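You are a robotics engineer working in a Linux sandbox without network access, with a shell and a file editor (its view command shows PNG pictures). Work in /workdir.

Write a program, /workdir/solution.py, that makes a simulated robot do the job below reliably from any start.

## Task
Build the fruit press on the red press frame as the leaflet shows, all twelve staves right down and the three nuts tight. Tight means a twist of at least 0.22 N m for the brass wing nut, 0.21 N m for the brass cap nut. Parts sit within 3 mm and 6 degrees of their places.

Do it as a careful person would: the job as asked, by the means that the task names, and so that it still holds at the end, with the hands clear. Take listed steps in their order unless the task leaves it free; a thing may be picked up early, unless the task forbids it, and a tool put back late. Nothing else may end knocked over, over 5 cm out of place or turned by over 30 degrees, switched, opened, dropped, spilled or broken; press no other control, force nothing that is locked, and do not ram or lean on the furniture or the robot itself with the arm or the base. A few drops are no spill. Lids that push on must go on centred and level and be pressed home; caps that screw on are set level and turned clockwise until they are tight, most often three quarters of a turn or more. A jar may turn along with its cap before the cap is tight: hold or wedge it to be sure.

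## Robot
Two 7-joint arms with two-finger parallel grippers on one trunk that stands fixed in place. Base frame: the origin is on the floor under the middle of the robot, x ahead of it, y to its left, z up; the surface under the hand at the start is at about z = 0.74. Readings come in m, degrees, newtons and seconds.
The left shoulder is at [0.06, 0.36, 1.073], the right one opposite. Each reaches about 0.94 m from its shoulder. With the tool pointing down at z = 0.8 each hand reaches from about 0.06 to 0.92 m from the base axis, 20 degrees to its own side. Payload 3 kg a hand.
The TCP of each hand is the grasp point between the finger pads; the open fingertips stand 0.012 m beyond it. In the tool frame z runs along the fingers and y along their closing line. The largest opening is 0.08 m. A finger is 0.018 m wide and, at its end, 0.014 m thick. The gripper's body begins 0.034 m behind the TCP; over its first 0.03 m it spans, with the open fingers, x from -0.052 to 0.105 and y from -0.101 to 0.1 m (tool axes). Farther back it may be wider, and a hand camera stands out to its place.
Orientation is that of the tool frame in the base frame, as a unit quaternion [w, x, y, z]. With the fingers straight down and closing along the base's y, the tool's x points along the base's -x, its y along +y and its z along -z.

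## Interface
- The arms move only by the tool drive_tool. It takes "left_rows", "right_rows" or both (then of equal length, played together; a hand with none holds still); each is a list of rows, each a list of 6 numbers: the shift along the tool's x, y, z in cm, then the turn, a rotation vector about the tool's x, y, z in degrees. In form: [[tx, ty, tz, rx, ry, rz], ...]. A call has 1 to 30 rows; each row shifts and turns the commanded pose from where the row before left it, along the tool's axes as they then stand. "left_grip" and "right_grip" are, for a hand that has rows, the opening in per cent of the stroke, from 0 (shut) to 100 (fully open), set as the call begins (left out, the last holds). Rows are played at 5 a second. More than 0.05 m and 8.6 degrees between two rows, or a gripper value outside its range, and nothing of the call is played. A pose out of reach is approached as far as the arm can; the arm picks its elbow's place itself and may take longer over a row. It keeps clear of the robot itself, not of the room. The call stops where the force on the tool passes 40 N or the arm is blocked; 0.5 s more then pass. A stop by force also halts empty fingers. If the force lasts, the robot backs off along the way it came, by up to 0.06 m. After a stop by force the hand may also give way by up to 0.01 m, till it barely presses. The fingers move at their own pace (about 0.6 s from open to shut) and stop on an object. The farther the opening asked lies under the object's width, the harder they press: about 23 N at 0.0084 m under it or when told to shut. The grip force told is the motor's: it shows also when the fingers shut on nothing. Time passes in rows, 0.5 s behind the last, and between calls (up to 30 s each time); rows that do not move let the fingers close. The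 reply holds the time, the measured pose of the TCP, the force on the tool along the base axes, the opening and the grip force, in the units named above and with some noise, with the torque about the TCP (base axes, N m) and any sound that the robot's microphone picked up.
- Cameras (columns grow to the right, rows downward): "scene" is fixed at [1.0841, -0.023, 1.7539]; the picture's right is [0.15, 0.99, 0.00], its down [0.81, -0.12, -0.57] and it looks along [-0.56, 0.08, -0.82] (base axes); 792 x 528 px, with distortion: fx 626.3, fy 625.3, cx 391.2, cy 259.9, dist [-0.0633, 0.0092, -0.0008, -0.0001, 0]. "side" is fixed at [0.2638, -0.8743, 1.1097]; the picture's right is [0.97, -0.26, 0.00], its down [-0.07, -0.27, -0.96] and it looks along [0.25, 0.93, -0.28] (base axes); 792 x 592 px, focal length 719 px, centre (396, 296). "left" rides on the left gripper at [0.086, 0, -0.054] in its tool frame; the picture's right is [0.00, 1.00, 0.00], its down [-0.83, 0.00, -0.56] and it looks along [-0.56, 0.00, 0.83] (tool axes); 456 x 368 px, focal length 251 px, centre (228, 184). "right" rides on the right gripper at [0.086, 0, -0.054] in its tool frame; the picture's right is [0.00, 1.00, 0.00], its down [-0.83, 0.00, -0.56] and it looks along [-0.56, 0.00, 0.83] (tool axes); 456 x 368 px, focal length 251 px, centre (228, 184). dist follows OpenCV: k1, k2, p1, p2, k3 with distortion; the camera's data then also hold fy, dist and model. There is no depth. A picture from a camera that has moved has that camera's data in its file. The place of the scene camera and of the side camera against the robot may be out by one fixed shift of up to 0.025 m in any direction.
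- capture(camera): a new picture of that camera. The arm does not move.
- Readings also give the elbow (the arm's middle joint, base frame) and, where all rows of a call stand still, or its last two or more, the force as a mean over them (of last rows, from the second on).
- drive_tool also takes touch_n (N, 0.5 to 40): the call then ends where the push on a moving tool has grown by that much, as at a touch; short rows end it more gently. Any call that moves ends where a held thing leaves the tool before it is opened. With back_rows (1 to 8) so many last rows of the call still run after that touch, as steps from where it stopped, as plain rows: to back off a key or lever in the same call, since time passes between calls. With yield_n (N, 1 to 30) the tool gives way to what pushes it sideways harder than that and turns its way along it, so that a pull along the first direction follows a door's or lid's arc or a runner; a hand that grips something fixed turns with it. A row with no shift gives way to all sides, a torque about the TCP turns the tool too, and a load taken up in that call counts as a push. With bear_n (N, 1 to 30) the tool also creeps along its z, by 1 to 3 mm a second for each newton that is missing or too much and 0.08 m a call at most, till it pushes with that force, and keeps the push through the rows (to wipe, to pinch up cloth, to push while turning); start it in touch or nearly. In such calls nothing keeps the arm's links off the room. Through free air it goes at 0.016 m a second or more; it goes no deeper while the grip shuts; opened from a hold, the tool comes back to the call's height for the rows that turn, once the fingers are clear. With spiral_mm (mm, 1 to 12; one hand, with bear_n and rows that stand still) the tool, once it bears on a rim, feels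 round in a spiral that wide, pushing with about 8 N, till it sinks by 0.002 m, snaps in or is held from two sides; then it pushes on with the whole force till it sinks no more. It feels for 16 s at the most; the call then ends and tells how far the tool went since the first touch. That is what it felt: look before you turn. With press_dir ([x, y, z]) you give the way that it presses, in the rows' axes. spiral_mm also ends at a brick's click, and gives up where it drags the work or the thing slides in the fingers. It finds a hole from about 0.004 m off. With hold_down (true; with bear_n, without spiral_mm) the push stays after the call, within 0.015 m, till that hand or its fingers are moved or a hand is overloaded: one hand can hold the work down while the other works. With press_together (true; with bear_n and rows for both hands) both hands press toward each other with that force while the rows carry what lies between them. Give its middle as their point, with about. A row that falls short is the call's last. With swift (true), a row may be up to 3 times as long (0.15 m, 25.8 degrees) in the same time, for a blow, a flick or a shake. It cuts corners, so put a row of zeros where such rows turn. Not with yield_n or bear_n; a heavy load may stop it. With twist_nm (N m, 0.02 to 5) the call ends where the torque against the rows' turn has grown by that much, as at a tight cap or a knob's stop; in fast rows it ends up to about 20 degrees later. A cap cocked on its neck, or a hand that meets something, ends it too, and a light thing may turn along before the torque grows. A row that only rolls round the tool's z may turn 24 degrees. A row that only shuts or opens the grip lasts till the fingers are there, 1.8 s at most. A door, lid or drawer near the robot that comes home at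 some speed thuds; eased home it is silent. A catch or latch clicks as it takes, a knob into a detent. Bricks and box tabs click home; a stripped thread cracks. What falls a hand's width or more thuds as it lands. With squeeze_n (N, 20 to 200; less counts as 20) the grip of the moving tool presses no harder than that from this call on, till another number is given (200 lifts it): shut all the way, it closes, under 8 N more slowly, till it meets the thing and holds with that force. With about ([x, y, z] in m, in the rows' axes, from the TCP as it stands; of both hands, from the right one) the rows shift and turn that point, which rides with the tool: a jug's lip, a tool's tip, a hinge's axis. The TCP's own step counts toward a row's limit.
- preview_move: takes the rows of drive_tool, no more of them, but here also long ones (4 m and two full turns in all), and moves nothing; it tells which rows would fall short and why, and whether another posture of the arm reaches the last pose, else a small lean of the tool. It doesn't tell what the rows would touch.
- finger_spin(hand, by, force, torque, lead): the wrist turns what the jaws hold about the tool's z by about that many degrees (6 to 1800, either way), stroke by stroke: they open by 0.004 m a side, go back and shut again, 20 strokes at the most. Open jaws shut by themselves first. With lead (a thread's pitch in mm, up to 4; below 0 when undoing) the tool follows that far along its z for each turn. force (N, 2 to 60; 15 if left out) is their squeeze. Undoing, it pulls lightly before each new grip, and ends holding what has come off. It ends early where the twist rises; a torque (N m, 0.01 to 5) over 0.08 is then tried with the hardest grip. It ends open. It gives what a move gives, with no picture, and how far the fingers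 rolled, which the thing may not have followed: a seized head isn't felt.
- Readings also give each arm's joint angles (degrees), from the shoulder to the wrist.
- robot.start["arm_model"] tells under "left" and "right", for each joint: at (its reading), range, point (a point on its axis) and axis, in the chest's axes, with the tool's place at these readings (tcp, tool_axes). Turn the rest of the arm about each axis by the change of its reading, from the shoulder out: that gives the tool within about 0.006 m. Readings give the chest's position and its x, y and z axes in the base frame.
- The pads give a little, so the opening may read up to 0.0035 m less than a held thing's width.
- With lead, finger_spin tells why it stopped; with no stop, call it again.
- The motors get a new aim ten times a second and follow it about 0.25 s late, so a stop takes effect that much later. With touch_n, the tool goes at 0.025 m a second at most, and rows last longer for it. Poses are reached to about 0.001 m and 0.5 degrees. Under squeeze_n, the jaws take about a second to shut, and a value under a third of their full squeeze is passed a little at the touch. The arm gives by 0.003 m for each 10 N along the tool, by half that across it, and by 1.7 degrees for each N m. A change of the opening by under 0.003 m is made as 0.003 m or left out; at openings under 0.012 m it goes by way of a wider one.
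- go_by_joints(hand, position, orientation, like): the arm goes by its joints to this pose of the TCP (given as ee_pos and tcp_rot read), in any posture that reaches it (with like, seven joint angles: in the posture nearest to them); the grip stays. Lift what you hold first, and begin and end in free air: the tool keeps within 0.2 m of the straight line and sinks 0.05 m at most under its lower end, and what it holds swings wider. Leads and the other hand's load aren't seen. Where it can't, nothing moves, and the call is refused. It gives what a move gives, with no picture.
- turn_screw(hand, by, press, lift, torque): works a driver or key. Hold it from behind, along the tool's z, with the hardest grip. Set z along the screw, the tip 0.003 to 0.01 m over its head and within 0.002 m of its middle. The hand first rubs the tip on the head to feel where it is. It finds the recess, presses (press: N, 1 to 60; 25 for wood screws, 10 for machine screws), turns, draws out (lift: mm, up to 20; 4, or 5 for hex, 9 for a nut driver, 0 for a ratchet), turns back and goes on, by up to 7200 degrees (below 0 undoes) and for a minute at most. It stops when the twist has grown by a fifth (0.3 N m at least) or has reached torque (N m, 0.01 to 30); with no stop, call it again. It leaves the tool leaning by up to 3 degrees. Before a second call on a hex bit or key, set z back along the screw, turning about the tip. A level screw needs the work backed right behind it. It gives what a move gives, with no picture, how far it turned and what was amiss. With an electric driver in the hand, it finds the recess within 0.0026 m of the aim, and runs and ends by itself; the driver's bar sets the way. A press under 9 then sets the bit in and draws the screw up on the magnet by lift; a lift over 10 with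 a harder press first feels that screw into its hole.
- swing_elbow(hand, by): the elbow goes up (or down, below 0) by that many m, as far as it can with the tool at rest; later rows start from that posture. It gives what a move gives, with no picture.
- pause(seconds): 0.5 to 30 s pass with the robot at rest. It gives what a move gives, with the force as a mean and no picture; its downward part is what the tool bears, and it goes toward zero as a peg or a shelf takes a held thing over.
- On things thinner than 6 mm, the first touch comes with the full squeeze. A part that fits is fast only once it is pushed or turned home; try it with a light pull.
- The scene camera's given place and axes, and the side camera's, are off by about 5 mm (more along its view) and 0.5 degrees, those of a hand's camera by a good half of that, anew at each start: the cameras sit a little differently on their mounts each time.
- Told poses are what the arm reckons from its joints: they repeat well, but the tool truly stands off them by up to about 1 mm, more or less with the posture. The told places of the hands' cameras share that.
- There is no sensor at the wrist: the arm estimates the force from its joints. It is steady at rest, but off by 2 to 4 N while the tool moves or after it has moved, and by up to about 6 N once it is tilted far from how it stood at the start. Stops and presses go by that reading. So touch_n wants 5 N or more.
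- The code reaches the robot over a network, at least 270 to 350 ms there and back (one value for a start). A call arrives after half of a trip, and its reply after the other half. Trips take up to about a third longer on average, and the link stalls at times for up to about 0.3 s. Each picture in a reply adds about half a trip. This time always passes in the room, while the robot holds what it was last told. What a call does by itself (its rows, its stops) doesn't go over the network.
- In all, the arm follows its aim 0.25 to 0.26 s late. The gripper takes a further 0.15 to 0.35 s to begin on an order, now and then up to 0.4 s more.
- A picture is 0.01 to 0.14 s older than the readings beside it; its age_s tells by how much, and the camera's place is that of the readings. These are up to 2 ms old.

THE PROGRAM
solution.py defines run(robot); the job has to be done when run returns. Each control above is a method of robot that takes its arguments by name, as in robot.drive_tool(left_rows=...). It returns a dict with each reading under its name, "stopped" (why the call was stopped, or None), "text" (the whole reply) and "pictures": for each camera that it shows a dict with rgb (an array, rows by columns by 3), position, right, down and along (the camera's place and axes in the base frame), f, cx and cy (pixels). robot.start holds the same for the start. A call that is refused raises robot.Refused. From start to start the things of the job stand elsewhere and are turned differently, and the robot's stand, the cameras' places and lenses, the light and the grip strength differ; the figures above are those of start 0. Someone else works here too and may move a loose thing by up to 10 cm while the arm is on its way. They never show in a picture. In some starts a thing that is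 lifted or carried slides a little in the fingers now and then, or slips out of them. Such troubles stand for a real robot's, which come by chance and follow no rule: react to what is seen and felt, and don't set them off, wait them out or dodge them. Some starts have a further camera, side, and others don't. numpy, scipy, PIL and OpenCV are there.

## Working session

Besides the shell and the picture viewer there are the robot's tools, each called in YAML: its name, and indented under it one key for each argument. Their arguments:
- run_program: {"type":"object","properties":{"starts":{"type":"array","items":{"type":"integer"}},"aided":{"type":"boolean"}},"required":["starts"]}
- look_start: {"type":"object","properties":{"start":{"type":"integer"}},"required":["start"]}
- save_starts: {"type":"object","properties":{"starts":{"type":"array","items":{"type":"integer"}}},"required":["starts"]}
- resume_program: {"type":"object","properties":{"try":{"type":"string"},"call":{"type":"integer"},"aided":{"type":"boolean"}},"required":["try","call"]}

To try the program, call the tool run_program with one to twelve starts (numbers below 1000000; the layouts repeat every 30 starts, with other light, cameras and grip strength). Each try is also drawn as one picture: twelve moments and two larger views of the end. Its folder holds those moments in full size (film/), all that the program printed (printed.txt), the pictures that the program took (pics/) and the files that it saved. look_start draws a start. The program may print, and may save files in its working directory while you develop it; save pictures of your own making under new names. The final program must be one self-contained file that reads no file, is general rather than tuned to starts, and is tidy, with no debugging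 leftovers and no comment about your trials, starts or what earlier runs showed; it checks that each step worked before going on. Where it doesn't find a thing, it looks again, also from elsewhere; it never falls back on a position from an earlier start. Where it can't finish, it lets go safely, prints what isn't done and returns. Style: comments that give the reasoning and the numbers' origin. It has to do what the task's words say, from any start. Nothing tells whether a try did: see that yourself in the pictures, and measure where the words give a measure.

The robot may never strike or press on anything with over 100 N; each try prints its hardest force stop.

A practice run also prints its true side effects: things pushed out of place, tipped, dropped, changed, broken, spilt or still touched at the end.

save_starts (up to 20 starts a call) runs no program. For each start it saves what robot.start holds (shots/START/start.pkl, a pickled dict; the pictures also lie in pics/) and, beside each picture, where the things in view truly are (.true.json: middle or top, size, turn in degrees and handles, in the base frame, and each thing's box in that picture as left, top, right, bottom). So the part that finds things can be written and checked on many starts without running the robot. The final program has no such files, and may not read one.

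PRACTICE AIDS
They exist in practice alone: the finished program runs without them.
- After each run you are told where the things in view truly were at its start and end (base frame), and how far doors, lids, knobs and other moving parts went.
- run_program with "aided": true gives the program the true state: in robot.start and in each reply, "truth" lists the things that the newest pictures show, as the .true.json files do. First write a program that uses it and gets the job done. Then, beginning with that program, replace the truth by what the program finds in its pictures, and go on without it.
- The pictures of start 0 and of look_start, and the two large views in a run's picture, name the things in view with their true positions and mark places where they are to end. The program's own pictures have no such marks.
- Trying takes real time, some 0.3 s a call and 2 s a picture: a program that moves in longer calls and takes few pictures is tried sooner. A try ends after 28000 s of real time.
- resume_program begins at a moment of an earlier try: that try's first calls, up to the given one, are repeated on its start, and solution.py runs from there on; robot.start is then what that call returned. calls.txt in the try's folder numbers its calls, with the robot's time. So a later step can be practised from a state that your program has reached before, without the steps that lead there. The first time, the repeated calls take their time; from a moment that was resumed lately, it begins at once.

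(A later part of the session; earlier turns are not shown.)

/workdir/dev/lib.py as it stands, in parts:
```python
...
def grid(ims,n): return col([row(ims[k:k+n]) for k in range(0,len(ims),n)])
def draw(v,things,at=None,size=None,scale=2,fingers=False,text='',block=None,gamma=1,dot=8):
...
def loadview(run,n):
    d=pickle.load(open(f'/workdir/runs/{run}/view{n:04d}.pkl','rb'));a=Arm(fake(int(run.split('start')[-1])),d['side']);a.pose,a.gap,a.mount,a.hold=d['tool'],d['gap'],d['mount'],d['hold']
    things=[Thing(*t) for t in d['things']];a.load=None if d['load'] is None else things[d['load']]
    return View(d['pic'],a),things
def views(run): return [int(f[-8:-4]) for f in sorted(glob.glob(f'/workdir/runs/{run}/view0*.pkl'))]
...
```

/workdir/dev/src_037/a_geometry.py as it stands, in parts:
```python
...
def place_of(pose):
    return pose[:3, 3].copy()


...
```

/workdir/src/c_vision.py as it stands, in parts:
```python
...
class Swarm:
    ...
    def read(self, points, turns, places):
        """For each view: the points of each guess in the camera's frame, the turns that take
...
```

View /workdir/runs/037_start94/film.png

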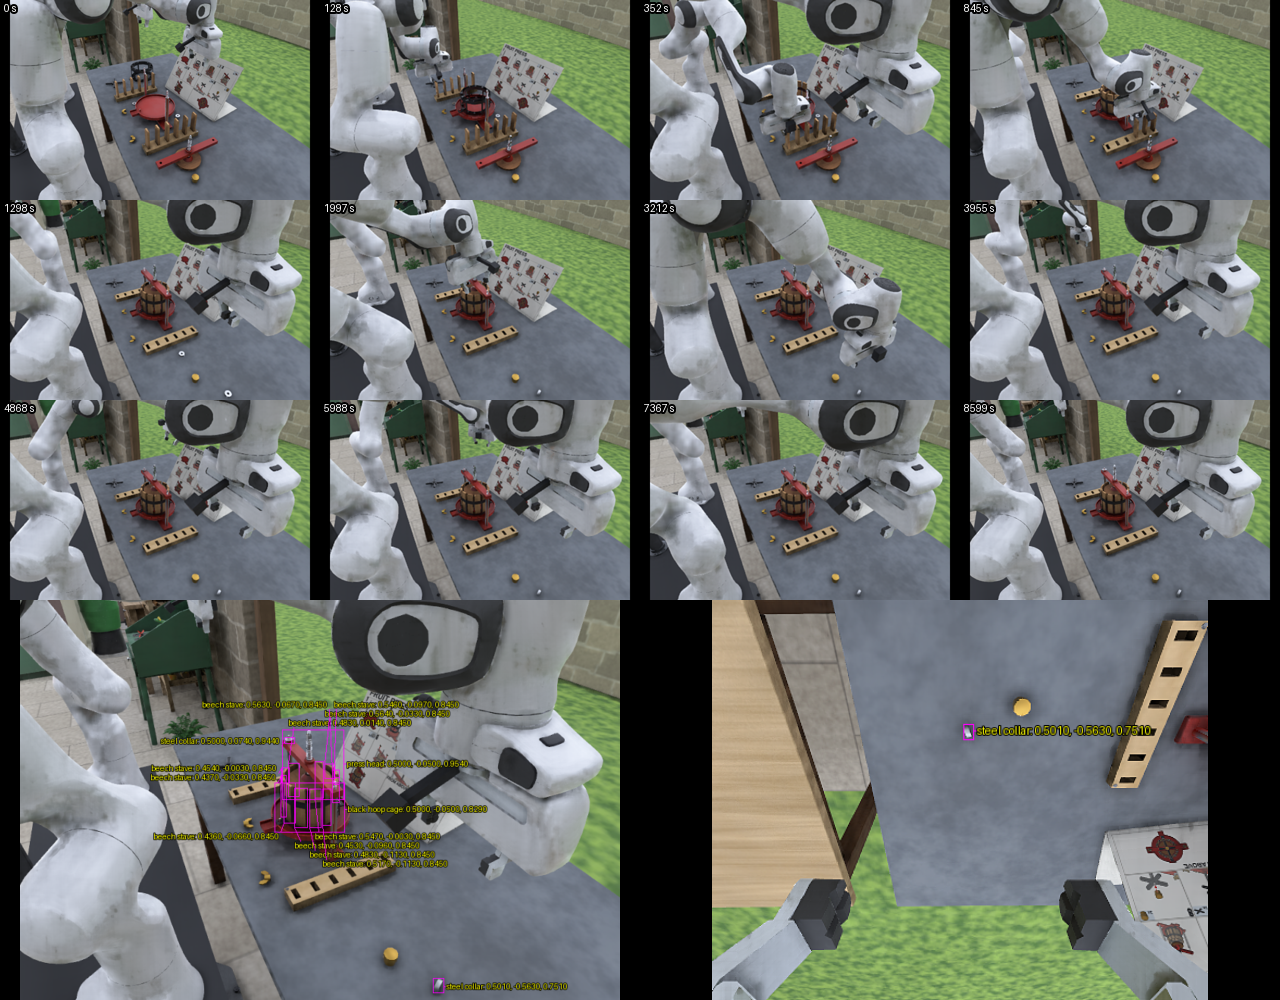

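```bash
cd /workdir && grep -n -A1 -E "guess collar \[ *-?[0-9.]+ +-(49|50|51)[0-9]" runs/037_start94/say.txt | head -70; sed -n 258,268p runs/037_start94/say.txt; cat src/c_vision.py | sed -n 200,400p
```

```text
272:[694 1620s] guess collar [ -1.4 -509.4 11.9] tilt 112 0.63/0.43
273-[703 1646s] close 5 [ -1.4 -508.2 10.9] tilt 116 0.45/0.36
--
298:[832 1998s] guess collar [ -15. -494.4 47.2] tilt 136 0.62/0.39
299-[841 2024s] close 5 [ -0.2 -516.5 18.2] tilt 111 0.45/0.34
--
309:[873 2105s] guess collar [ -0.3 -512. 11.5] tilt 98 0.56/0.42
310-[883 2132s] close 5 [ 0.9 -512.6 10.9] tilt 93 0.45/0.26
--
314:[894 2160s] guess collar [ 2.2 -507.8 14.6] tilt 117 0.56/0.44
315-[905 2193s] close 5 [ 4.8 -510.9 20.1] tilt 114 0.42/0.43
--
373:[1226 3056s] guess collar [ -5.9 -498.6 39.7] tilt 60 0.58/0.28
374-[1238 3093s] close 5 [ 1.2 -515.1 20.7] tilt 111 0.38/0.34
--
382:[1273 3187s] guess collar [ 1.3 -510.7 9.5] tilt 98 0.64/0.41
383-[1283 3214s] close 5 [ 0.9 -511.8 11.4] tilt 97 0.42/0.37
--
388:[1307 3290s] guess collar [ 2. -507.7 13.8] tilt 65 0.57/0.48
389-[1317 3317s] close 5 [ 4.3 -510.3 18.8] tilt 116 0.38/0.40
--
432:[1575 4029s] guess collar [ -3.7 -490.6 44.9] tilt 136 0.51/0.34
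433-[1584 4056s] close 5 [ 3.6 -510.5 15.5] tilt 107 0.47/0.44
--
443:[1634 4195s] guess collar [ 0.4 -511.4 10.2] tilt 98 0.56/0.43
444-[1644 4222s] close 5 [ 0.7 -512.7 11.2] tilt 93 0.48/0.29
--
446:[1650 4242s] guess collar [ 1.9 -506.7 12.1] tilt 115 0.58/0.47
447-[1660 4269s] close 5 [ 4.2 -510.8 19.3] tilt 116 0.37/0.41
--
515:[2019 5226s] guess collar [ -1.1 -512.3 11.3] tilt 81 0.63/0.43
516-[2028 5251s] close 5 [ -0.5 -516.2 18.4] tilt 110 0.43/0.32
--
521:[2059 5347s] guess collar [ 1.4 -510.5 3.7] tilt 0 0.42/0.23
522-[2072 5378s] guess collar [ 250.4 -192.5 63.8] tilt 75 0.55/0.45
--
578:[2392 6241s] guess collar [ -9.3 -491.2 46. ] tilt 64 0.50/0.27
579-[2403 6280s] close 5 [ 1.5 -510.3 14.1] tilt 107 0.45/0.47
--
586:[2423 6333s] guess collar [ -0.6 -512.3 11. ] tilt 96 0.61/0.41
587-[2432 6359s] close 5 [ 0.8 -513.3 11. ] tilt 91 0.50/0.28
--
589:[2438 6378s] guess collar [ 0.9 -507.1 11.8] tilt 115 0.63/0.48
590-[2448 6404s] close 5 [ 4.1 -510.2 18.4] tilt 116 0.38/0.41
--
649:[2780 7286s] guess collar [ 1.3 -511. 9.9] tilt 98 0.62/0.46
650-[2790 7313s] close 5 [ 3. -510. 18.5] tilt 117 0.37/0.43
--
652:[2796 7330s] guess collar [ 1.5 -511.1 3.7] tilt 0 0.46/0.20
653-[2806 7356s] close 5 [ 2.4 -509.5 16.7] tilt 118 0.37/0.29
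--
717:[3116 8173s] guess collar [ 2.3 -511.1 15.4] tilt 99 0.59/0.48
718-[3126 8200s] close 5 [ 2.1 -511.2 12. ] tilt 98 0.43/0.37
--
725:[3163 8305s] guess collar [ 2.7 -507. 13.3] tilt 115 0.59/0.41
726-[3173 8335s] close 5 [ 4.6 -510.5 19.5] tilt 116 0.36/0.39
[635 1481s] pick collar right 0.01/0.83 rough False slant False lean 0 yaw 16 -> 90 tilt 0 -> 0  
[638 1494s] spot collar ['0.64/0.69'] [ 0.1 -0.1 0.5 0. 0. 8. ]
[641 1501s] grasp [-0.2 0.9 -0.6] gap 0.0226 of 0.0240 [2.4 1.2 1.7] 25.0
[643 1504s] TROUBLE the collar slipped out of the right hand
[669 1550s] spot handle ['0.58/0.50'] [ 0.7 -0.8 0.3 -0. 0. 1. ]
[669 1550s] spot cap nut ['0.85/0.84'] [-0.4 0.4 0. -0. 0. -7.7]
[669 1550s] spot wing nut ['0.80/0.77'] [ 0.4 -0. 0.7 -0. -0.8 -0. ]
[669 1550s] spot wing nut ['0.62/0.77'] [-0.3 0.2 -0.1 -0. 0.3 -0. ]
[669 1550s] guess collar [351.3 227.6 2.8] tilt 136 0.40/0.60
[679 1576s] close 3 [350.5 227.3 2.7] tilt 142 0.38/0.66
[679 1576s] guess collar [343.8 203.2 13.8] tilt 47 0.20/0.60
            for _ in range(8):
                # Cauchy weights; an edge point is good to about half a pixel.
                weight = 4 * trust / (1 + ((miss - slopes @ step) / (0.25 * reach)) ** 2)
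                normal = (slopes.T * weight) @ slopes + prior
                step = np.linalg.solve(normal, (slopes.T * weight) @ miss - prior @ self.x)
            self.x = self.x + step
        self.doubt = np.sqrt(np.diag(np.linalg.inv(normal)))
        self.match = float(np.mean(trust / (1 + ((miss - slopes @ step) / 0.7) ** 4)))
        self.count = len(miss)

    def measure(self, view, shape, pose_of, blockers, reach):
        pose = pose_of(self.x)
        points, tangents = view.edges(shape, pose, blockers)
        if len(points) == 0:
            return None
        points = apply(pose, points)
        spots, normals = view.across(points, tangents @ pose[:3, :3].T)
        miss, size = view.search(spots, normals, reach)
        # How each point's pixel goes along its normal as the point moves.
        pull = np.column_stack([normals, -np.sum(normals * points[:, :2], axis=1) / points[:, 2]])
        pull *= view.lens[0, 0] / points[:, 2:]
        back = inv(pose)
        changes = np.array([pose_of(self.x + 1e-3 * basis) @ back - np.eye(4) for basis in np.eye(len(self.x))])
        lever = pull[:, :, None] * np.column_stack([points, np.ones(len(points))])[:, None]
        slopes = lever.reshape(-1, 12) @ changes[:, :3].reshape(-1, 12).T / 1e-3
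        return miss, slopes, np.minimum(size / 12.0, 1.0)


def lattice(*reaches, step):
    """Offsets out to the given reach along each axis."""
    axes = [np.arange(-round(reach / step), round(reach / step) + 1) * step for reach in reaches]
    return np.stack(np.meshgrid(*axes, indexing="ij"), axis=-1).reshape(-1, len(axes))


def calibrate_on_pads(view):
    """Finds where a camera sits on its hand from the open fingers' pads."""
    pads, pose = pad_shape(view.gap), inv(NOMINAL_MOUNT)
    offsets = lattice(7 * MM, 7 * MM, 15 * MM, step=0.6 * MM)
    rough = NOMINAL_MOUNT @ shift(*-offsets[view.scan(pads, pose, offsets, [])[0].argmax()])
    fit = Fit([(view, pads, lambda x: inv(rough @ at_mm(*x)), [])], [2.0] * 3, (3, 2, 1.5))
    view.arm.mount = rough @ at_mm(*fit.x)
    return fit.match


def ring(radius, z, count=12, start=0.0):
    return np.column_stack([polygon(radius, count, start), np.full(count, z)])


def spread_out(xs, ys, z):
    return np.array([(x, y, z) for x in xs for y in ys], float)


@dataclasses.dataclass
class Looks:
    """How to spot a kind of part: points (mm) that have its colour and points
    just outside it, the steps of the search, and the ways it may rest. Each
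    rest is a pose on the table and the turn after which it looks the same."""
    colour: str
    inside: np.ndarray
    outside: np.ndarray
    step: float
    yaws: range
    rests: tuple
    yaw_step: float = 4.0


UPRIGHT = np.eye(4)
# On its side a wing nut rests on its hub, and can roll 17 degrees onto either wing.
WING_NUT_LYING = at_mm(y=12.0, z=HUB_RADIUS) @ turn(X * 90)
STAVE_LYING = at_mm(x=-STAVE_LENGTH / 2, z=5.0) @ turn(Y * 90)
STAVE_ON_EDGE = at_mm(z=8.0) @ STAVE_LYING @ turn(Z * 90)
CROSS = np.vstack([ring(radius, 10, 4) for radius in (10, 25, 38, 50)])
LOOKS = {
    "frame": Looks("red", np.vstack([ring(50, 45, 6), ring(98, 55)]), ring(116, 55, 12, 15), 5, range(1),
                   ((UPRIGHT, 360),), 2.0),
    "leaflet": Looks("white", np.vstack([spread_out([0.58 * z], range(-195, 196, 65), z) for z in (15, 70)]),
                     np.vstack([spread_out([-15], range(-195, 196, 65), 0),
                                *(spread_out([0.58 * z], both(235), z) for z in (10, 40, 70))]),
                     8, range(-20, 21, 4), ((UPRIGHT, 360),), 1.0),
    "cage": Looks("black", np.vstack([ring(66, 82), ring(66, 8)]),
                  np.vstack([ring(95, 88), ring(90, 0), ring(20, 44, 4)]), 6, range(1), ((UPRIGHT, 180),), 2.5),
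    "head": Looks("red", spread_out(range(-132, 133, 24), both(7), BAR_TOP),
                  np.vstack([spread_out((-120, -60, 60, 120), both(27), BAR_TOP),
                             spread_out(both(152), (-7, 0, 7), BAR_TOP)]), 5, range(0, 180, 4), ((UPRIGHT, 180),), 1.0),
    "stave": Looks("wood", spread_out(range(-52, 53, 13), both(7), 10),
                   np.vstack([spread_out((-45, 0, 45), both(24), 5), spread_out(both(70), both(7), 5)]),
                   4, range(0, 180, 8), ((STAVE_LYING, 180), (STAVE_ON_EDGE, 180)), 2.0),
    "collar": Looks("white", ring(8, 8), np.vstack([ring(18, 4, 8), ring(0, 8, 3)]), 2, range(1), ((UPRIGHT, 1),)),
    "wing nut": Looks("brass", np.vstack([ring(6, 12, 6), ring(12, 12, 8)]), ring(30, 8, 8), 3, range(1),
                      (*((WING_NUT_LYING @ turn(Z * roll), 360) for roll in (0, -17, 17)), (UPRIGHT, 180)), 10.0),
    "handle": Looks("black", CROSS, np.vstack([ring(radius, 6, 4, 45) for radius in (35, 50)] + [ring(72, 6, 4)]),
                    3, range(0, 90, 7), ((UPRIGHT, 90),), 2.0),
    "cap nut": Looks("brass", np.vstack([ring(4, 22, 4), ring(10, 20, 8)]), ring(24, 12, 8), 3, range(1),
                     ((UPRIGHT, 36),), 9.0),
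}


def spot_by_colour(kind, views, others, middle, reach, count):
    """The likeliest places of a part within reach of middle, as upright poses."""
    looks = LOOKS[kind]
    step = looks.step * MM
    corner, cells = middle - (reach, reach, 0), int(2 * reach / step) + 1
    rim = int(np.hypot(*looks.outside[:, :2].T).max() / looks.step) + 2
    tints = [(view.tints[looks.colour] * ~view.cover(view.blockers(others))).astype(np.float32) for view in views]

    @functools.cache
    def level(z):
        return sum(view.from_above(tint, corner + (-rim * step, -rim * step, z), step, (cells + 2 * rim,) * 2)
                   for view, tint in zip(views, tints))

    def share(points):
        starts = np.round(points[:, :2] / step).astype(int) + rim
        return sum(level(z)[y:y + cells, x:x + cells] for (x, y), z in zip(starts, points[:, 2])) / len(points)

    scores = np.array([share(apply(turn(Z * yaw), looks.inside * MM)) - share(apply(turn(Z * yaw), looks.outside * MM))
                       for yaw in looks.yaws])
    best = scores.max(axis=0)
    peaks = np.argwhere((best == ndimage.maximum_filter(best, 9)) & (best > 0.15))
    peaks = sorted(peaks, key=lambda cell: -best[tuple(cell)])[:count]
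    return [flat(*(corner + (column * step, line * step, 0)), looks.yaws[scores[:, line, column].argmax()])
            for line, column in peaks]


LEVEL, FREE = (5, 5, 0.3, 0.1, 0.1, 6), (5, 5, 5, 8, 8, 8)


def refine(thing, views, others, spreads):
    """Fits a thing's pose to pictures; the spreads are along and about the base's axes."""
    start, middle = thing.pose, shift(*thing.middle)

    def pose_of(x):
        return middle @ nudge(x) @ inv(middle) @ start

    fit = Fit([(view, thing.shape, lambda x, back=inv(view.camera): back @ pose_of(x), view.blockers(others))
               for view in views], spreads, (3, 2, 1.5))
    thing.pose, thing.edges = pose_of(fit.x), fit.match * fit.count / (fit.count + 10)


def by_its_lugs(cage, views, others):
    """But for its lugs the cage looks much the same every 30 degrees, and upside down.
    Gives the pose in which their edges agree clearly best with the pictures."""
    poses = [pose @ turn(Z * yaw) for pose in (cage.pose, cage.upended()) for yaw in range(0, 180, 30)]
    offsets, scores = lattice(MM, MM, 0, step=MM), []
    for pose in poses:
        hiding = [*others, Thing("cage", pose)]
        scans = [view.scan(SHAPES["lugs"], inv(view.camera) @ pose, offsets, view.blockers(hiding)) for view in views]
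        scores.append(sum(total.max() for total, _ in scans) / (sum(count for _, count in scans) + 30))
    return poses[np.argmax(scores)] if max(scores) > scores[0] + 0.08 else cage.pose


def sighting(kind, pose, views, others, spreads=LEVEL):
    """A part fitted to pictures from a pose near by, rated from 0 to 1 by its edges and its colour."""
    thing = Thing(kind, pose)
    refine(thing, views, others, spreads)
    if kind == "cage":
        thing.pose = by_its_lugs(thing, views, others)
        refine(thing, views, others, spreads)
    shared, joined = sum(view.overlap(thing, others) for view in views)
    thing.colour = shared / (joined + 1)
    return thing


def match_edges(kind, views, others, poses, reach, keep=3):
    """Tries poses, each shifted level by up to reach, and fits the best few. Gives
    the best as a Thing, rated from 0 to 1 by its edges and by its colour."""
    nearest = min(norm(place_of(view.camera) - place_of(poses[0])) for view in views)
    level = lattice(reach, reach, 0, step=max(nearest / views[0].lens[0, 0], reach / 12))
    blockers = [view.blockers(others) for view in views]
    tried = []
    for pose in poses:
        scans = [view.scan(SHAPES[kind], inv(view.camera) @ pose, level @ view.camera[:3, :3], hide)
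                 for view, hide in zip(views, blockers)]
        score = sum(total for total, _ in scans) / (sum(count for _, count in scans) + 10)
        tried.append((score.max(), shift(*level[score.argmax()]) @ pose))
    found = []
    scores = [-1.0] + [score for score, _ in tried] + [-1.0]
    peaks = [item for item, before, after in zip(tried, scores, scores[2:]) if item[0] >= max(before, after)]
    for _, pose in sorted(peaks, key=lambda item: -item[0])[:keep]:
        found.append(sighting(kind, pose, views, others))
    return max(found, key=lambda thing: thing.rating)


def best_views(thing, views, others):
    return sorted(views, key=lambda view: -view.share(thing, others) / norm(place_of(view.camera) - thing.middle))[:3]


def recognise(thing, views, others, reach=0.01):
    """A thing as the pictures show it, within reach and 8 degrees of its pose."""
    middle = shift(*thing.middle)
    poses = [middle @ turn(Z * yaw) @ inv(middle) @ thing.pose @ turn(Z * roll)
             for roll in ((0, -17, 17) if thing.on_its_side else (0,)) for yaw in (-8, -4, 0, 4, 8)]
    return match_edges(thing.kind, best_views(thing, views, others), others, poses, reach, 2)


def find(kind, views, others, middle, reach, count=3):
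    """Candidates for a part lying on the table round middle, the best first."""
    looks, found = LOOKS[kind], []
    for spot in spot_by_colour(kind, views, others, middle, reach, count):
        showing = best_views(Thing(kind, spot), views, others)
        poses = []
        for rest, period in looks.rests:
```

```bash
cd /workdir && sed -n 470,520p src/c_vision.py; grep -n -i -B1 -A12 "collar" src/b_models.py | head -120; cat dev/lib.py
```

```text
        points = points[np.sort(np.unique(np.round(points / (4 * MM)), axis=0, return_index=True)[1])][:3000]
        self.turns = Rotation.from_quat(self.dice.normal(size=(20000, 4))).as_matrix()
        anchors = self.dice.choice(self.filling, len(self.turns))
        self.places = self.dice.choice(points, len(self.turns)) - np.einsum("nij,nj->ni", self.turns, anchors)

    def climb(self, count, steps, by_edges):
        """Keeps the best count guesses, and tries each size of step (mm, at the part's rim) six times."""
        scores = self.score(self.turns, self.places, by_edges)
        best = np.argsort(-scores)[:count]
        turns, places, scores = self.turns[best], self.places[best], scores[best]
        radii = np.sqrt(np.sum(self.filling ** 2) / len(self.filling) - np.mean(self.filling ** 2, axis=0))
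        for step in np.repeat(steps, 6) * MM:
            noise = self.dice.normal(size=(2, count, 3)) * step * (self.dice.random((2, count, 3)) < 0.5)
            new_turns = turns @ Rotation.from_rotvec(noise[0] / radii).as_matrix()
            new_places = places + np.einsum("nij,nj->ni", turns, noise[1])
            new_scores = self.score(new_turns, new_places, by_edges)
            better = new_scores > scores
            turns[better], places[better], scores[better] = new_turns[better], new_places[better], new_scores[better]
        best = np.argsort(-scores)
        self.turns, self.places = turns[best], places[best]

    def leaders(self, count):
        """The best few poses that differ."""
        poses = []
        for matrix, place in zip(self.turns, self.places):
            pose = from_axes(*matrix.T, place) @ shift(*-self.centre)
            if all(norm(rotvec_of(inv(other) @ pose)) > 10 or norm(place_of(other) - place_of(pose)) > 0.005 for other in poses):
                poses.append(pose)
        return poses[:count]


def locate(kind, views, others, middle, reach):
    """The likeliest pose of a part that may lie anyhow within reach of middle, which is on the table."""
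    swarm = Swarm(kind, views, others, middle[2])
    swarm.seed(middle, reach)
    size = np.sqrt(np.mean(swarm.filling ** 2)) / (10 * MM)
    swarm.climb(1500, np.array([5, 4, 3]) * size, False)
    swarm.climb(600, np.array([3, 2, 1.5, 1]) * size, False)
    swarm.climb(400, (3, 2, 1.5, 1), True)
    swarm.climb(100, (2, 1.5, 1, 0.7, 0.5), True)
    poses = swarm.leaders(5)
    if kind == "cap nut":   # its outline is much the same either way up
        poses += [Thing(kind, pose).upended() for pose in poses]
    return max((sighting(kind, pose, best_views(Thing(kind, pose), views, others), others, FREE) for pose in poses),
               key=lambda thing: thing.rating)
13-BAR_FOOT, BAR_TOP, SQUARE_FOOT, SQUARE_TOP, SPINDLE_TOP = 42.0, 57.5, 122.0, 131.0, 143.5
14:COLLAR_TOP, HANDLE_TOP, CAP_TOP = 8.0, 12.0, 24.0
15-HUB_RADIUS, WING_TIP_X, WING_TIP_Z = 8.5, 20.8, 15.1
16-FINGERTIP = 12.3    # beyond the TCP
17-
18-
19-def frame_shape():
20-    shape = Shape(5.0, "red")
21-    shape.solid(polygon(103.0, 24), 36.0, TRAY_FLOOR)
22-    shape.circle(104.0, 55.8)
23-    shape.circle(100.6, 55.8)
24-    shape.circle(100.6, TRAY_FLOOR)
25-    for k in range(24):
26-        shape.box((100.8, 103.0), both(13.4), (36.0, 55.8), turn(Z * 15 * k), "")
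--
110-
111:def collar_shape():
112-    shape = Shape(1.5, "white")
113:    shape.rod(12.0, 0.0, COLLAR_TOP)
114:    shape.circle(4.0, COLLAR_TOP)
115-    return shape
116-
117-
118-def wing_nut_shape():
119-    """The wings stand out along x."""
120-    shape = Shape(1.5, "brass")
121-    shape.rod(HUB_RADIUS, 0.0, 13.1)
122-    shape.circle(4.1, 13.1)
123-    shape.circle(4.1, 0.0)
124-    wing = np.array([(8.0, 3.5), (15.2, 6.4), (WING_TIP_X, WING_TIP_Z), (18.8, 23.6),
125-                     (13.0, 22.7), (8.0, 14.7)])
126-    for angle in (0, 180):
--
252-          "cage": cage_shape(), "stave": stave_shape(), "head": head_shape(),
253:          "collar": collar_shape(), "wing nut": wing_nut_shape(), "handle": handle_shape(),
254-          "cap nut": cap_nut_shape(), "stud": stud_shape(), "surround": surround_shape(),
255-          "lugs": lugs_shape(), "pedestal": pedestal_shape(), "berth": pedestal_shape(25.0)}
256-
257-
258-class Thing:
259-    """Something on the table. Its state is "fixed", or for a part "loose" (or "lost",
260-    while its pose is not known), then "started" (a nut on its thread) and "built in"."""
261-
262-    def __init__(self, kind, pose, state="loose"):
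263-        self.kind, self.pose, self.state = kind, pose, state
264-        self.shape = SHAPES[kind]
265-        self.seat = None                # where a part belongs
--
280-        handle mirrors the table and rates less. Polished metal may mirror any colour, so very
281:        good edges make up for a poor one; a collar's flat top may show none of its own at all."""
282-        mark = 0.43 if self.kind == "handle" else 0.48
283:        mirrors = self.edges > 0.56 if self.kind == "collar" else self.edges > 0.72 and self.colour > 0.1
284-        return min(self.rating, self.edges) > mark or mirrors
285-
286-    @property
287-    def middle(self):
288-        return apply(self.pose, np.mean(self.shape.bounds(), axis=0))
289-
290-    @property
291-    def radius(self):
292-        return norm(np.ptp(self.shape.bounds(), axis=0)) / 2
293-
294-    @property
295-    def skin(self):
import pickle,sys,glob,time,os,json
for _f in sorted(glob.glob('/workdir/src/[a-z]_*.py')): exec(compile(open(_f).read(),_f,'exec'))
np.set_printoptions(precision=3,suppress=True,linewidth=200)
class R: pass
def fake(s):
    r=R();r.start=pickle.load(open(f'/workdir/shots/{s%30}/start.pkl','rb'));return r
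def survey(d):
    c,out,truth=pickle.load(open(d+'/views.pkl','rb'));r=fake(int(d.split('start')[-1]));arms={h:Arm(r,h) for h in('left','right')};vs=[]
    for h,pose,gap,pic in out:
        a=arms[h];a.pose=pose;a.gap=gap;vs.append(View(pic,a))
    return c,arms,vs,truth
def row(ims):
    h=max(i.shape[0] for i in ims);return np.hstack([cv2.copyMakeBorder(i,0,h-i.shape[0],0,4,0) for i in ims])
def col(ims):
    w=max(i.shape[1] for i in ims);return np.vstack([cv2.copyMakeBorder(i,0,4,0,w-i.shape[1],0) for i in ims])
def grid(ims,n): return col([row(ims[k:k+n]) for k in range(0,len(ims),n)])
def draw(v,things,at=None,size=None,scale=2,fingers=False,text='',block=None,gamma=1,dot=8):
    size=size or v.image.shape[1::-1]
    o=np.zeros(2) if at is None else np.round(v.pixels(apply(inv(v.camera),at))-np.array(size)/2)
    im=cv2.warpAffine(v.image[...,::-1].copy(),np.array([[scale,0,-o[0]*scale],[0,scale,-o[1]*scale]],float),(int(size[0]*scale),int(size[1]*scale)),flags=cv2.INTER_CUBIC)
    im=(255*(np.clip(im,0,255)/255.)**gamma).astype('u1');B=v.blockers(things if block is None else block)
    for sh,T in v.blockers(things)[0 if fingers else 1:]:
        P,_=v.edges(sh,T,B if sh is not v.fingers else [])
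        for q in (v.pixels(apply(T,P))-o)*scale: cv2.circle(im,tuple(int(a) for a in np.round(q*8)),dot,(0,255,0),-1,cv2.LINE_AA,3)
    cv2.putText(im,text,(2,14),0,.45,(0,255,255),1);return im
def loadview(run,n):
    d=pickle.load(open(f'/workdir/runs/{run}/view{n:04d}.pkl','rb'));a=Arm(fake(int(run.split('start')[-1])),d['side']);a.pose,a.gap,a.mount,a.hold=d['tool'],d['gap'],d['mount'],d['hold']
    things=[Thing(*t) for t in d['things']];a.load=None if d['load'] is None else things[d['load']]
    return View(d['pic'],a),things
def views(run): return [int(f[-8:-4]) for f in sorted(glob.glob(f'/workdir/runs/{run}/view0*.pkl'))]
def mmdeg(T): return np.r_[place_of(T)/MM,rotvec_of(T)]
def say(*a): print(*a)
def loadstate(run,n=None):
    f=sorted(glob.glob(f'/workdir/runs/{run}*/state*.pkl'))[-1] if n is None else glob.glob(f'/workdir/runs/{run}*/state{n:04d}.pkl')[0]
    d=pickle.load(open(f,'rb'));r=R();r.start=d['start'];shop=Press(r);shop.things=[]
    for t in d['things']:
        o=Thing(t['kind'],t['pose']); t.pop('rating',0); o.__dict__.update(t); shop.things.append(o)
    shop.frame=shop.things[d['frame']]; shop.table=d['table']; shop.active=shop.arms[d['active']=='right']
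    for a,(m,h,l,r) in zip(shop.arms,d['arms']):
        a.mount,a.hold,a.load=m,h,None if l is None else shop.things[l]; a.read(r)
    return shop
def blame(s,arm,pose,gap,thing,lifts=(0,.02,.05)):
    q=arm.natural(pose)
    if q is None: return 'reach'
    P,r=arm.balls(pose,q,gap,False);c=[(round(min(clearance(P+l*Z,r,[t]) for l in lifts)*1000,1),t.kind) for t in s.others(thing)]
    return sorted(c)[:2],round(arm.slack(q)),round(((P[:,2]-r).min()-s.table)*1000,1)
def layout(n):
    s=Press(fake(n));s.things=[Thing(*t) for t in pickle.load(open('/workdir/dev/layouts.pkl','rb'))[n] if t[1][0,3]>.05];s.frame=s.things[2];return s
def advance(s,stage):
    cage,head=s.all_of('cage')[0],s.all_of('head')[0]
    if stage>=1: cage.pose=s.frame.pose@at_mm(z=45)@turn(Z*90)
    if stage>=2:
        for k,t in enumerate(s.all_of('stave')): t.pose=cage.pose@turn(Z*(15+30*k))@at_mm(x=66)
    if stage>=3: head.pose=s.frame.pose@at_mm(z=142)@turn(Z*90)
def table_of(T): return Thing('surround',[t for t in T if t.kind=='frame'][0].pose,'fixed')
def surveyed(run):
    n=int(sorted(glob.glob(f'/workdir/runs/{run}/state*.pkl'))[0][-8:-4]);s=loadstate(run,n);V=[loadview(run,k)[0] for k in views(run) if k<=n]
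    for v in V: v.arm.mount=s.arms[v.arm.side=='right'].mount
    return s,V
```

```bash
cd /workdir && cat > dev/t40.py <<'EOF'
exec(open('/workdir/dev/lib.py').read())
run='037_start94'
N=views(run)
def grp(a,b): return [n for n in N if a<n<=b]
ims=[]
for a,b in ((694,703),(873,883),(894,905)):
    for n in grp(a,b):
        v,T=loadview(run,n)
        fr=[t for t in T if t.kind=='frame'][0]
        at=place_of(fr.pose)+np.array([.001,-.513,.011])
        ims.append(draw(v,[],at,(50,50),6,text=str(n)))
cv2.imwrite('/tmp/o.png',grid(ims,4))
EOF
python3 dev/t40.py; sed -n 258,330p src/b_models.py
```

```text
class Thing:
    """Something on the table. Its state is "fixed", or for a part "loose" (or "lost",
    while its pose is not known), then "started" (a nut on its thread) and "built in"."""

    def __init__(self, kind, pose, state="loose"):
        self.kind, self.pose, self.state = kind, pose, state
        self.shape = SHAPES[kind]
        self.seat = None                # where a part belongs
        self.home = pose                # where it was last taken from
        self.moves = 0                  # how often it has been set out
        self.edges = self.colour = 0.0  # how well these matched when it was seen
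        self.arm = None                 # of a started nut: who turns it,
        self.turned = 0.0               # how far it has been turned,
        self.twists = []                # and the twist read on the way

    @property
    def rating(self):
        return (self.edges + self.colour) / 2

    @property
    def convincing(self):
        """A part that is really there rates 0.55 to 0.9, and mere clutter under 0.4. The glossy
        handle mirrors the table and rates less. Polished metal may mirror any colour, so very
        good edges make up for a poor one; a collar's flat top may show none of its own at all."""
        mark = 0.43 if self.kind == "handle" else 0.48
        mirrors = self.edges > 0.56 if self.kind == "collar" else self.edges > 0.72 and self.colour > 0.1
        return min(self.rating, self.edges) > mark or mirrors

    @property
    def middle(self):
        return apply(self.pose, np.mean(self.shape.bounds(), axis=0))

    @property
    def radius(self):
        return norm(np.ptp(self.shape.bounds(), axis=0)) / 2

    @property
    def skin(self):
        return apply(self.pose, shape_skin(self.shape))

    @property
    def upright(self):
        return tilt_of(self.pose) < 20.0

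    @property
    def on_its_side(self):
        """Whether it is a wing nut that lies on its hub, rolled onto a wing or not."""
        return self.kind == "wing nut" and abs(self.pose[2, 1]) > 0.88 and abs(self.pose[2, 2]) < 0.2

    def upended(self):
        """Its pose upside down in the same place."""
        return self.pose @ shift(z=self.shape.bounds()[1][2]) @ turn(X * 180)


def clearance(points, radii, things, enough=0.03):
    """The least distance from these balls to the things, up to enough. Taken to
    the solids' face planes, it errs on the safe side near corners."""
    least, columns = enough, np.vstack([points.T, np.ones(len(points))]).astype(np.float32)
    radii = np.broadcast_to(radii, len(points))
    for thing in things:
        if least < 0:
            break
        local = inv(thing.pose)[:3].astype(np.float32) @ columns
        low, high = np.float32(thing.shape.bounds())[..., None]
        near = np.maximum(low - local, local - high).max(axis=0) - radii < least
        if near.any():
            normals, offsets, starts = thing.shape.planes()
            gaps = np.maximum.reduceat(local[:, near].T @ np.float32(normals.T) - np.float32(offsets), starts, axis=1)
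            least = min(least, float((gaps.min(axis=1) - radii[near]).min()))
    return least
```

View /tmp/o.png

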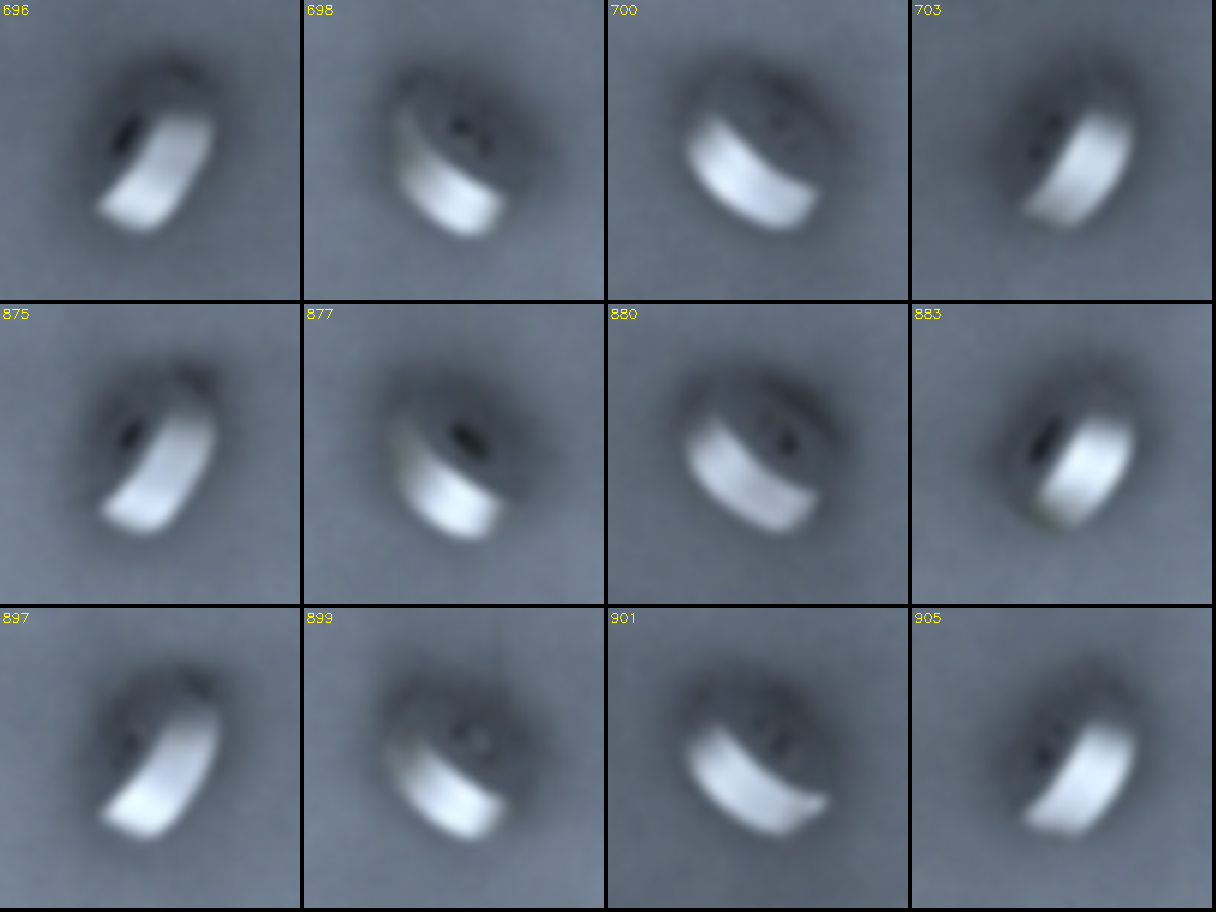

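```bash
cd /workdir && cat src/f_grips.py
```

```text
# --------------------------------------------------------------------------
# Where each part belongs, and the ways to hold it.
# --------------------------------------------------------------------------

HOVER = 0.05    # from this far back, the hand's camera has a grip's place in its middle


@dataclasses.dataclass
class Grip:
    """A way to hold a part: the tool's pose in the part's frame, the part's
    width there, the opening to come with, and a price (0 for the best way)."""
    pose: np.ndarray
    width: float
    opening: float
    price: float = 0.0
    slant: bool = False     # the hand comes in along its fingers, not from above
    rough: bool = False     # the part may turn as the fingers shut
    out: np.ndarray = None  # the shift that frees the part, if it can't leave as the hand came
    swivel: float = 0.0     # the upper arm's roll, to keep the wrist off a post or the bar

    def back(self, tool):
        return -tool[:3, 2] if self.slant or abs(tool[2, 1]) > 0.1 else Z

    def fits(self, gap):
        """The pads give by up to 3.5 mm, and a part that turns may show them a narrower side."""
        return gap > self.width / 3 if self.rough else -4 * MM < gap - self.width < 2 * MM


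def grips_from_above(x, z, yaws, width, opening, about=0.0, price=0.0, lean=0.0):
    """Grips at (x, 0, z) mm of a part, turned by about round its z. At yaw 0 the
    fingers close along y; a lean above 0 is away from the camera."""
    return [Grip(turn(Z * about) @ hand_pose((x * MM, 0, z * MM), yaw, -lean), width * MM, opening * MM, price)
            for yaw in yaws]


def finger_drop(lean):
    """How far (mm) the fingers' lowest corner is under the TCP."""
    return FINGERTIP * np.cos(np.radians(lean)) + 9 * abs(np.sin(np.radians(lean)))


@dataclasses.dataclass
class Part:
    """A kind of part: its seats on the frame, the turn after which it sits the same,
    how far (mm) over its seat it first meets something, and its grips when upright."""
    seats: list
    period: int
    entry: float
    grips: list


def on_posts(z):
    return [at_mm(0, side * POST_Y, z) for side in (1, -1)]


HEAD_SEAT = POST_SHOULDER - BAR_FOOT
PARTS = {
    # Held across the double wall of the top hoop, at one of the slots.
    "cage": Part([at_mm(z=TRAY_FLOOR) @ turn(Z * 90)], 180, PIN_TOP - TRAY_FLOOR,
                 [grip for k in range(12)
                  for grip in grips_from_above(SLOT_RADIUS, CAGE_TOP - 8, (90, -90), 15, 36, 15 + 30 * k)]),
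    "stave": Part([turn(Z * (15 + 30 * k)) @ at_mm(SLOT_RADIUS, 0, TRAY_FLOOR) for k in range(12)], 180, CAGE_TOP,
                  [grip for lean in (0, 20, -20) for grip in grips_from_above(
                      0, STAVE_LENGTH - 9, (90, -90), 10, 26, price=abs(lean) / 30, lean=lean)]),
    # By the spindle's square, best closing along the bar: the camera then sees both holes.
    "head": Part([at_mm(z=HEAD_SEAT) @ turn(Z * 90)], 180, POST_TOP - POST_SHOULDER,
                 grips_from_above(0, SQUARE_FOOT + FINGERTIP + 1, (90, -90), 10, 34)
                 + grips_from_above(0, SQUARE_FOOT + FINGERTIP + 1, (0, 180), 10, 34, price=1.0)),
    # The small parts are held with the fingertips just over whatever they rest on.
    "collar": Part(on_posts(HEAD_SEAT + BAR_TOP), 15, POST_TOP - HEAD_SEAT - BAR_TOP,
                   grips_from_above(0, FINGERTIP + 1, range(0, 360, 15), 24, 36)),
    "wing nut": Part(on_posts(HEAD_SEAT + BAR_TOP + COLLAR_TOP), 30, POST_TOP - HEAD_SEAT - BAR_TOP - COLLAR_TOP,
                     grips_from_above(0, FINGERTIP + 2, (0, 180), 17, 30)),
    # Across the hub's corners, between the arms; close to the robot the hand has to lean.
    "handle": Part([at_mm(z=HEAD_SEAT + SQUARE_FOOT)], 90, SPINDLE_TOP - SQUARE_FOOT,
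                   [grip for lean in (0, 15, -15) for grip in grips_from_above(
                       0, finger_drop(lean) + 1, (45, 135, 225, 315), 39.6, 56, price=abs(lean) / 30, lean=lean)]),
    "cap nut": Part([at_mm(z=HEAD_SEAT + SQUARE_FOOT + HANDLE_TOP)], 36, SPINDLE_TOP - SQUARE_FOOT - HANDLE_TOP,
                    grips_from_above(0, CAP_TOP - 3, range(0, 360, 36), 27.5, 42)),
}
SMALL = ("collar", "wing nut", "cap nut")


def grip_on_wing_tips(lean, camera):
    """For a wing nut on its side, whose y is up. The hand leans toward the nut's
    top, with its camera on that side (1) or on the other one (-1). The fingers'
    lowest corner all but touches the table, and the tips come as far inside both
    of its edges as that allows."""
    cos, sin = np.cos(np.radians(lean)), np.sin(np.radians(lean))
    along, under = -(cos * Y + sin * Z), cos * Z - sin * Y
    inside = (HUB_RADIUS - 0.3) / (cos + sin)
    place = WING_TIP_Z * Z - (FINGERTIP - inside) * along - (9 - inside) * under
    return Grip(from_axes(camera * under, np.cross(along, camera * under), along, place * MM), 0.0412, 0.054)


# At the table the hand can lean 20 degrees toward its camera and 48 away from it.
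# Swung from one to the other, it raises a lying wing nut by 68 degrees. Let go on
# its foot's rim, the nut drops the last 22 by itself: it would tip back from 42.
RAISING_GRIPS = [grip_on_wing_tips(20, 1), grip_on_wing_tips(48, -1)]

# Where a large part can be pinched when it has fallen: the place, the line along which the
# fingers shut, and the width. A rod is given by its own line instead, and pinched across it.
FLATS = {"stave": [(Z * z, line, width) for z in (12, 35, 60, 85, 108) for line, width in ((X, 10), (Y, 26))],
         "cage": [(point + Z * z, unit(point), 15) for point in ring(SLOT_RADIUS, 0, 12, 15) for z in (7, 79)]}
RODS = {"handle": [(line * far + Z * 6, line, 12.4) for line in (X, -X, Y, -Y) for far in (30, 45)],
        "head": [(Z * z, Z, 14) for z in (95, 112)]}


def pinches(thing):
    """Grips on a large part as it lies, at any lean that keeps the hand off the part. The
    place is in the pads' middle, or else 4 mm from the fingers' lowest corner."""
    matrix, grips = thing.pose[:3, :3], []
    places = [(point, matrix @ line, width) for point, line, width in FLATS.get(thing.kind, [])]
    places += [(point, np.cross(matrix @ line, Z), width) for point, line, width in RODS.get(thing.kind, [])]
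    for (point, line, width), side, lean, shallow in itertools.product(
            places, (1, -1), (0, 20, -20, 36, -36, 44, -44, 50, -50, 56, -56), (False, True)):
        if norm(line) < 0.2 or abs(line[2]) > 0.7:
            continue
        line = side * unit(line)
        down = unit(line[2] * line - Z)
        sink = at_mm(z=4 - finger_drop(lean)) @ turn(Y * lean) if shallow else turn(Y * lean) @ at_mm(z=-3)
        tool = from_axes(np.cross(line, down), line, down, apply(thing.pose, point * MM)) @ sink
        opening = (width + 16) * MM
        hand = apply(tool, np.vstack([hand_skin(1), finger_skin(round(opening, 3))]))
        if clearance(hand, 0.0, [thing], 3 * MM) > 2 * MM:
            price = 0.2 + 0.15 * shallow + abs(lean) / 300 + abs(line[2]) / 2
            grips.append(Grip(inv(thing.pose) @ tool, width * MM, opening, price, True))
    return grips


@functools.lru_cache(maxsize=8)
def rough_grips(kind, up):
    """Every other way, aslant or by the pads' corners, to get hold of a small part whose
    own direction up points upward: those where the pads meet its widest spot squarely."""
    rest = np.eye(4)
    rest[:3, :3] = Rotation.align_vectors([Z], [up])[0].as_matrix()
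    outline = apply(rest, np.vstack([SHAPES[kind].points, SHAPES[kind].corners()]))
    under = np.r_[(outline.min(axis=0) + outline.max(axis=0))[:2] / 2, outline[:, 2].min()]
    rest, outline, grips = shift(*-under) @ rest, outline - under, []
    for yaw, lean, rise, ahead in itertools.product(range(0, 360, 10), (0, -10, 10, -20, 20, 34, 48), (1, 5, 12),
                                                    (0, -4, 4, -8, 8, -12, 12, -17, 17)):
        tool = turn(Z * yaw) @ hand_pose((ahead * MM, 0, (finger_drop(lean) + rise) * MM), 0, -lean)
        x, y, z = apply(inv(tool), outline).T / MM
        depth = np.minimum(8.7 - np.abs(x), np.minimum(11.0 - z, z + 5.5))      # inside the pads' outline
        near = depth > -3
        if not near.any():
            continue
        ends = [near & (y > y[near].max() - 0.25), near & (y < y[near].min() + 0.25)]
        margin, width = min(depth[end].max() for end in ends), np.ptp(y[near])
        skew = max(max(values[a].min() - values[b].max() for a, b in (ends, ends[::-1])) for values in (x, z))
        if margin > 1.2 and skew < 0.25 * width and width > 3:
            pose = inv(rest) @ tool @ at_mm(y=(y.min() + y.max()) / 2)
            # A single wing is a poor hold: the nut twists out of it.
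            price = float(0.3 + 0.8 * ramp(margin, 4, 1) + abs(lean) / 200 + ramp(skew, 0, 0.5 * width) + 1.5 * (width < 12))
            grips += [Grip(pose, width * MM, (np.ptp(y) + 6) * MM, price + 0.1 * slant, slant, True)
                      for slant in ((False, True) if lean > 10 else (False,))]
    return grips


def fingertips_on(thing):
    """The ways to bring the shut fingers' tips to 2 mm over a part's top, or anywhere along a stave."""
    skin, grips = thing.skin, []
    points = apply(thing.pose, np.outer((8, 34, 60, 86, 112), Z * MM)) if thing.kind == "stave" else [thing.middle]
    for point, yaw, lean in itertools.product(points, range(0, 360, 30), (0, 20, -20, 34, 48)):
        apart = np.linalg.norm((skin - point)[:, :2], axis=1)
        top = skin[apart < apart.min() + 0.012, 2].max()
        tool = hand_pose((*point[:2], top + (finger_drop(lean) + 2) * MM), yaw, -lean)
        grips.append(Grip(inv(thing.pose) @ tool, 0.0, 0.0, abs(lean) / 200 + 3 * norm(point - thing.middle), lean > 20))
    return grips


# Held by the end of its -x arm, the cross handle is a rake that reaches 108 mm beyond the fingers.
RAKE_GRIPS = [grip for yaw, lean in ((0, 0), (0, -20), (180, 20), (180, 40)) for grip in grips_from_above(
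    -48, finger_drop(lean) + 1, (yaw,), 12.4, 28, price=abs(lean) / 100, lean=lean)]


def rakings(thing, way, table):
    """Yields (price, pose) for the handle with the side of its x arm 4 mm behind a part that is to go
    along way. The arm lies level, to get under the tray, or dips, to get in over a rack; it is just
    over the table or over the frame's foot. The further its tip is past the part, the surer the push."""
    along, skin = unit(way), thing.skin
    place = thing.middle + along * (((skin - thing.middle) @ along).min() - 0.010)
    for side, dip, past, rise in itertools.product((90, -90), (0, 20, 35), (30, 15, 3, -6), (2, 11)):
        pose = turn(Z * (np.degrees(np.arctan2(way[1], way[0])) + side)) @ turn(Y * dip) @ at_mm(past - 60, 0, -6)
        height = rise * MM - Thing("handle", pose).skin[:, 2].min()
        if height < 0.8 * (skin[:, 2].max() - table) + 0.005:      # any higher, it would ride over the part
            yield ((30 - past) / 30) ** 2 + height / 0.015, shift(*place[:2], table + height) @ pose


def all_grips(thing):
    """Every way to get hold of a part as it lies."""
    grips = RAISING_GRIPS if thing.on_its_side else PARTS[thing.kind].grips
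    return grips + (rough_grips(thing.kind, tuple(np.round(thing.pose[2, :3], 2))) if thing.kind in SMALL else pinches(thing))


@functools.cache
def hand_drops():
    """For each lean of the hand: the lean, the way up in the tool's frame, and how high the TCP
    has to be so that the fingers clear the table by 1 mm and the rest of the hand by 4."""
    leans = np.arange(-54, 55, 2)
    ups = np.array([hand_pose(Z, 0, -lean)[2, :3] for lean in leans])
    return leans, ups, np.maximum((finger_drop(leans) + 1) * MM, 4 * MM - (hand_skin(1) @ ups.T).min(axis=0))


def landing(kind, hold):
    """How a part in the hand is best put on the table at the origin: the price of what then
    remains to be done (0 once it will stand, 1 for each further swing), and its pose.
    A stave stands only if it is plumb; the other parts right themselves from 22 degrees."""
    leans, ups, drops = hand_drops()
    heights = apply(hold, shape_skin(SHAPES[kind])) @ ups.T
    aloft = np.maximum(0, drops + heights.min(axis=0))
    tilts = np.degrees(np.arccos(np.clip(ups @ hold[:3, 2], -1, 1)))
    tilts = np.minimum(tilts, 180 - tilts) if kind in REVERSIBLE else tilts
    prices = np.where(tilts < (3 if kind == "stave" else 23), tilts / (130 if kind in SMALL else 30),
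                      0.8 + (tilts > 115) + np.abs(tilts - 90) / 150 + np.ptp(heights, axis=0) / 0.3 * (kind == "cage"))
    best = np.argmin(prices + np.abs(leans) / 110 * (prices < 0.8) + np.abs(leans) / 300 * (prices >= 0.8)
                     + aloft / 0.01 + 9 * (aloft > 0.005))
    pose = hand_pose(Z, 0, -leans[best]) @ hold
    if tilts[best] < 3:
        up = np.sign(pose[2, 2]) * pose[:3, 2]
        pose = turn(np.degrees(np.cross(up, Z))) @ pose
    put = Thing(kind, pose)
    return prices[best] + aloft[best] / 0.01, shift(*-put.middle[:2], aloft[best] - put.skin[:, 2].min()) @ pose
```

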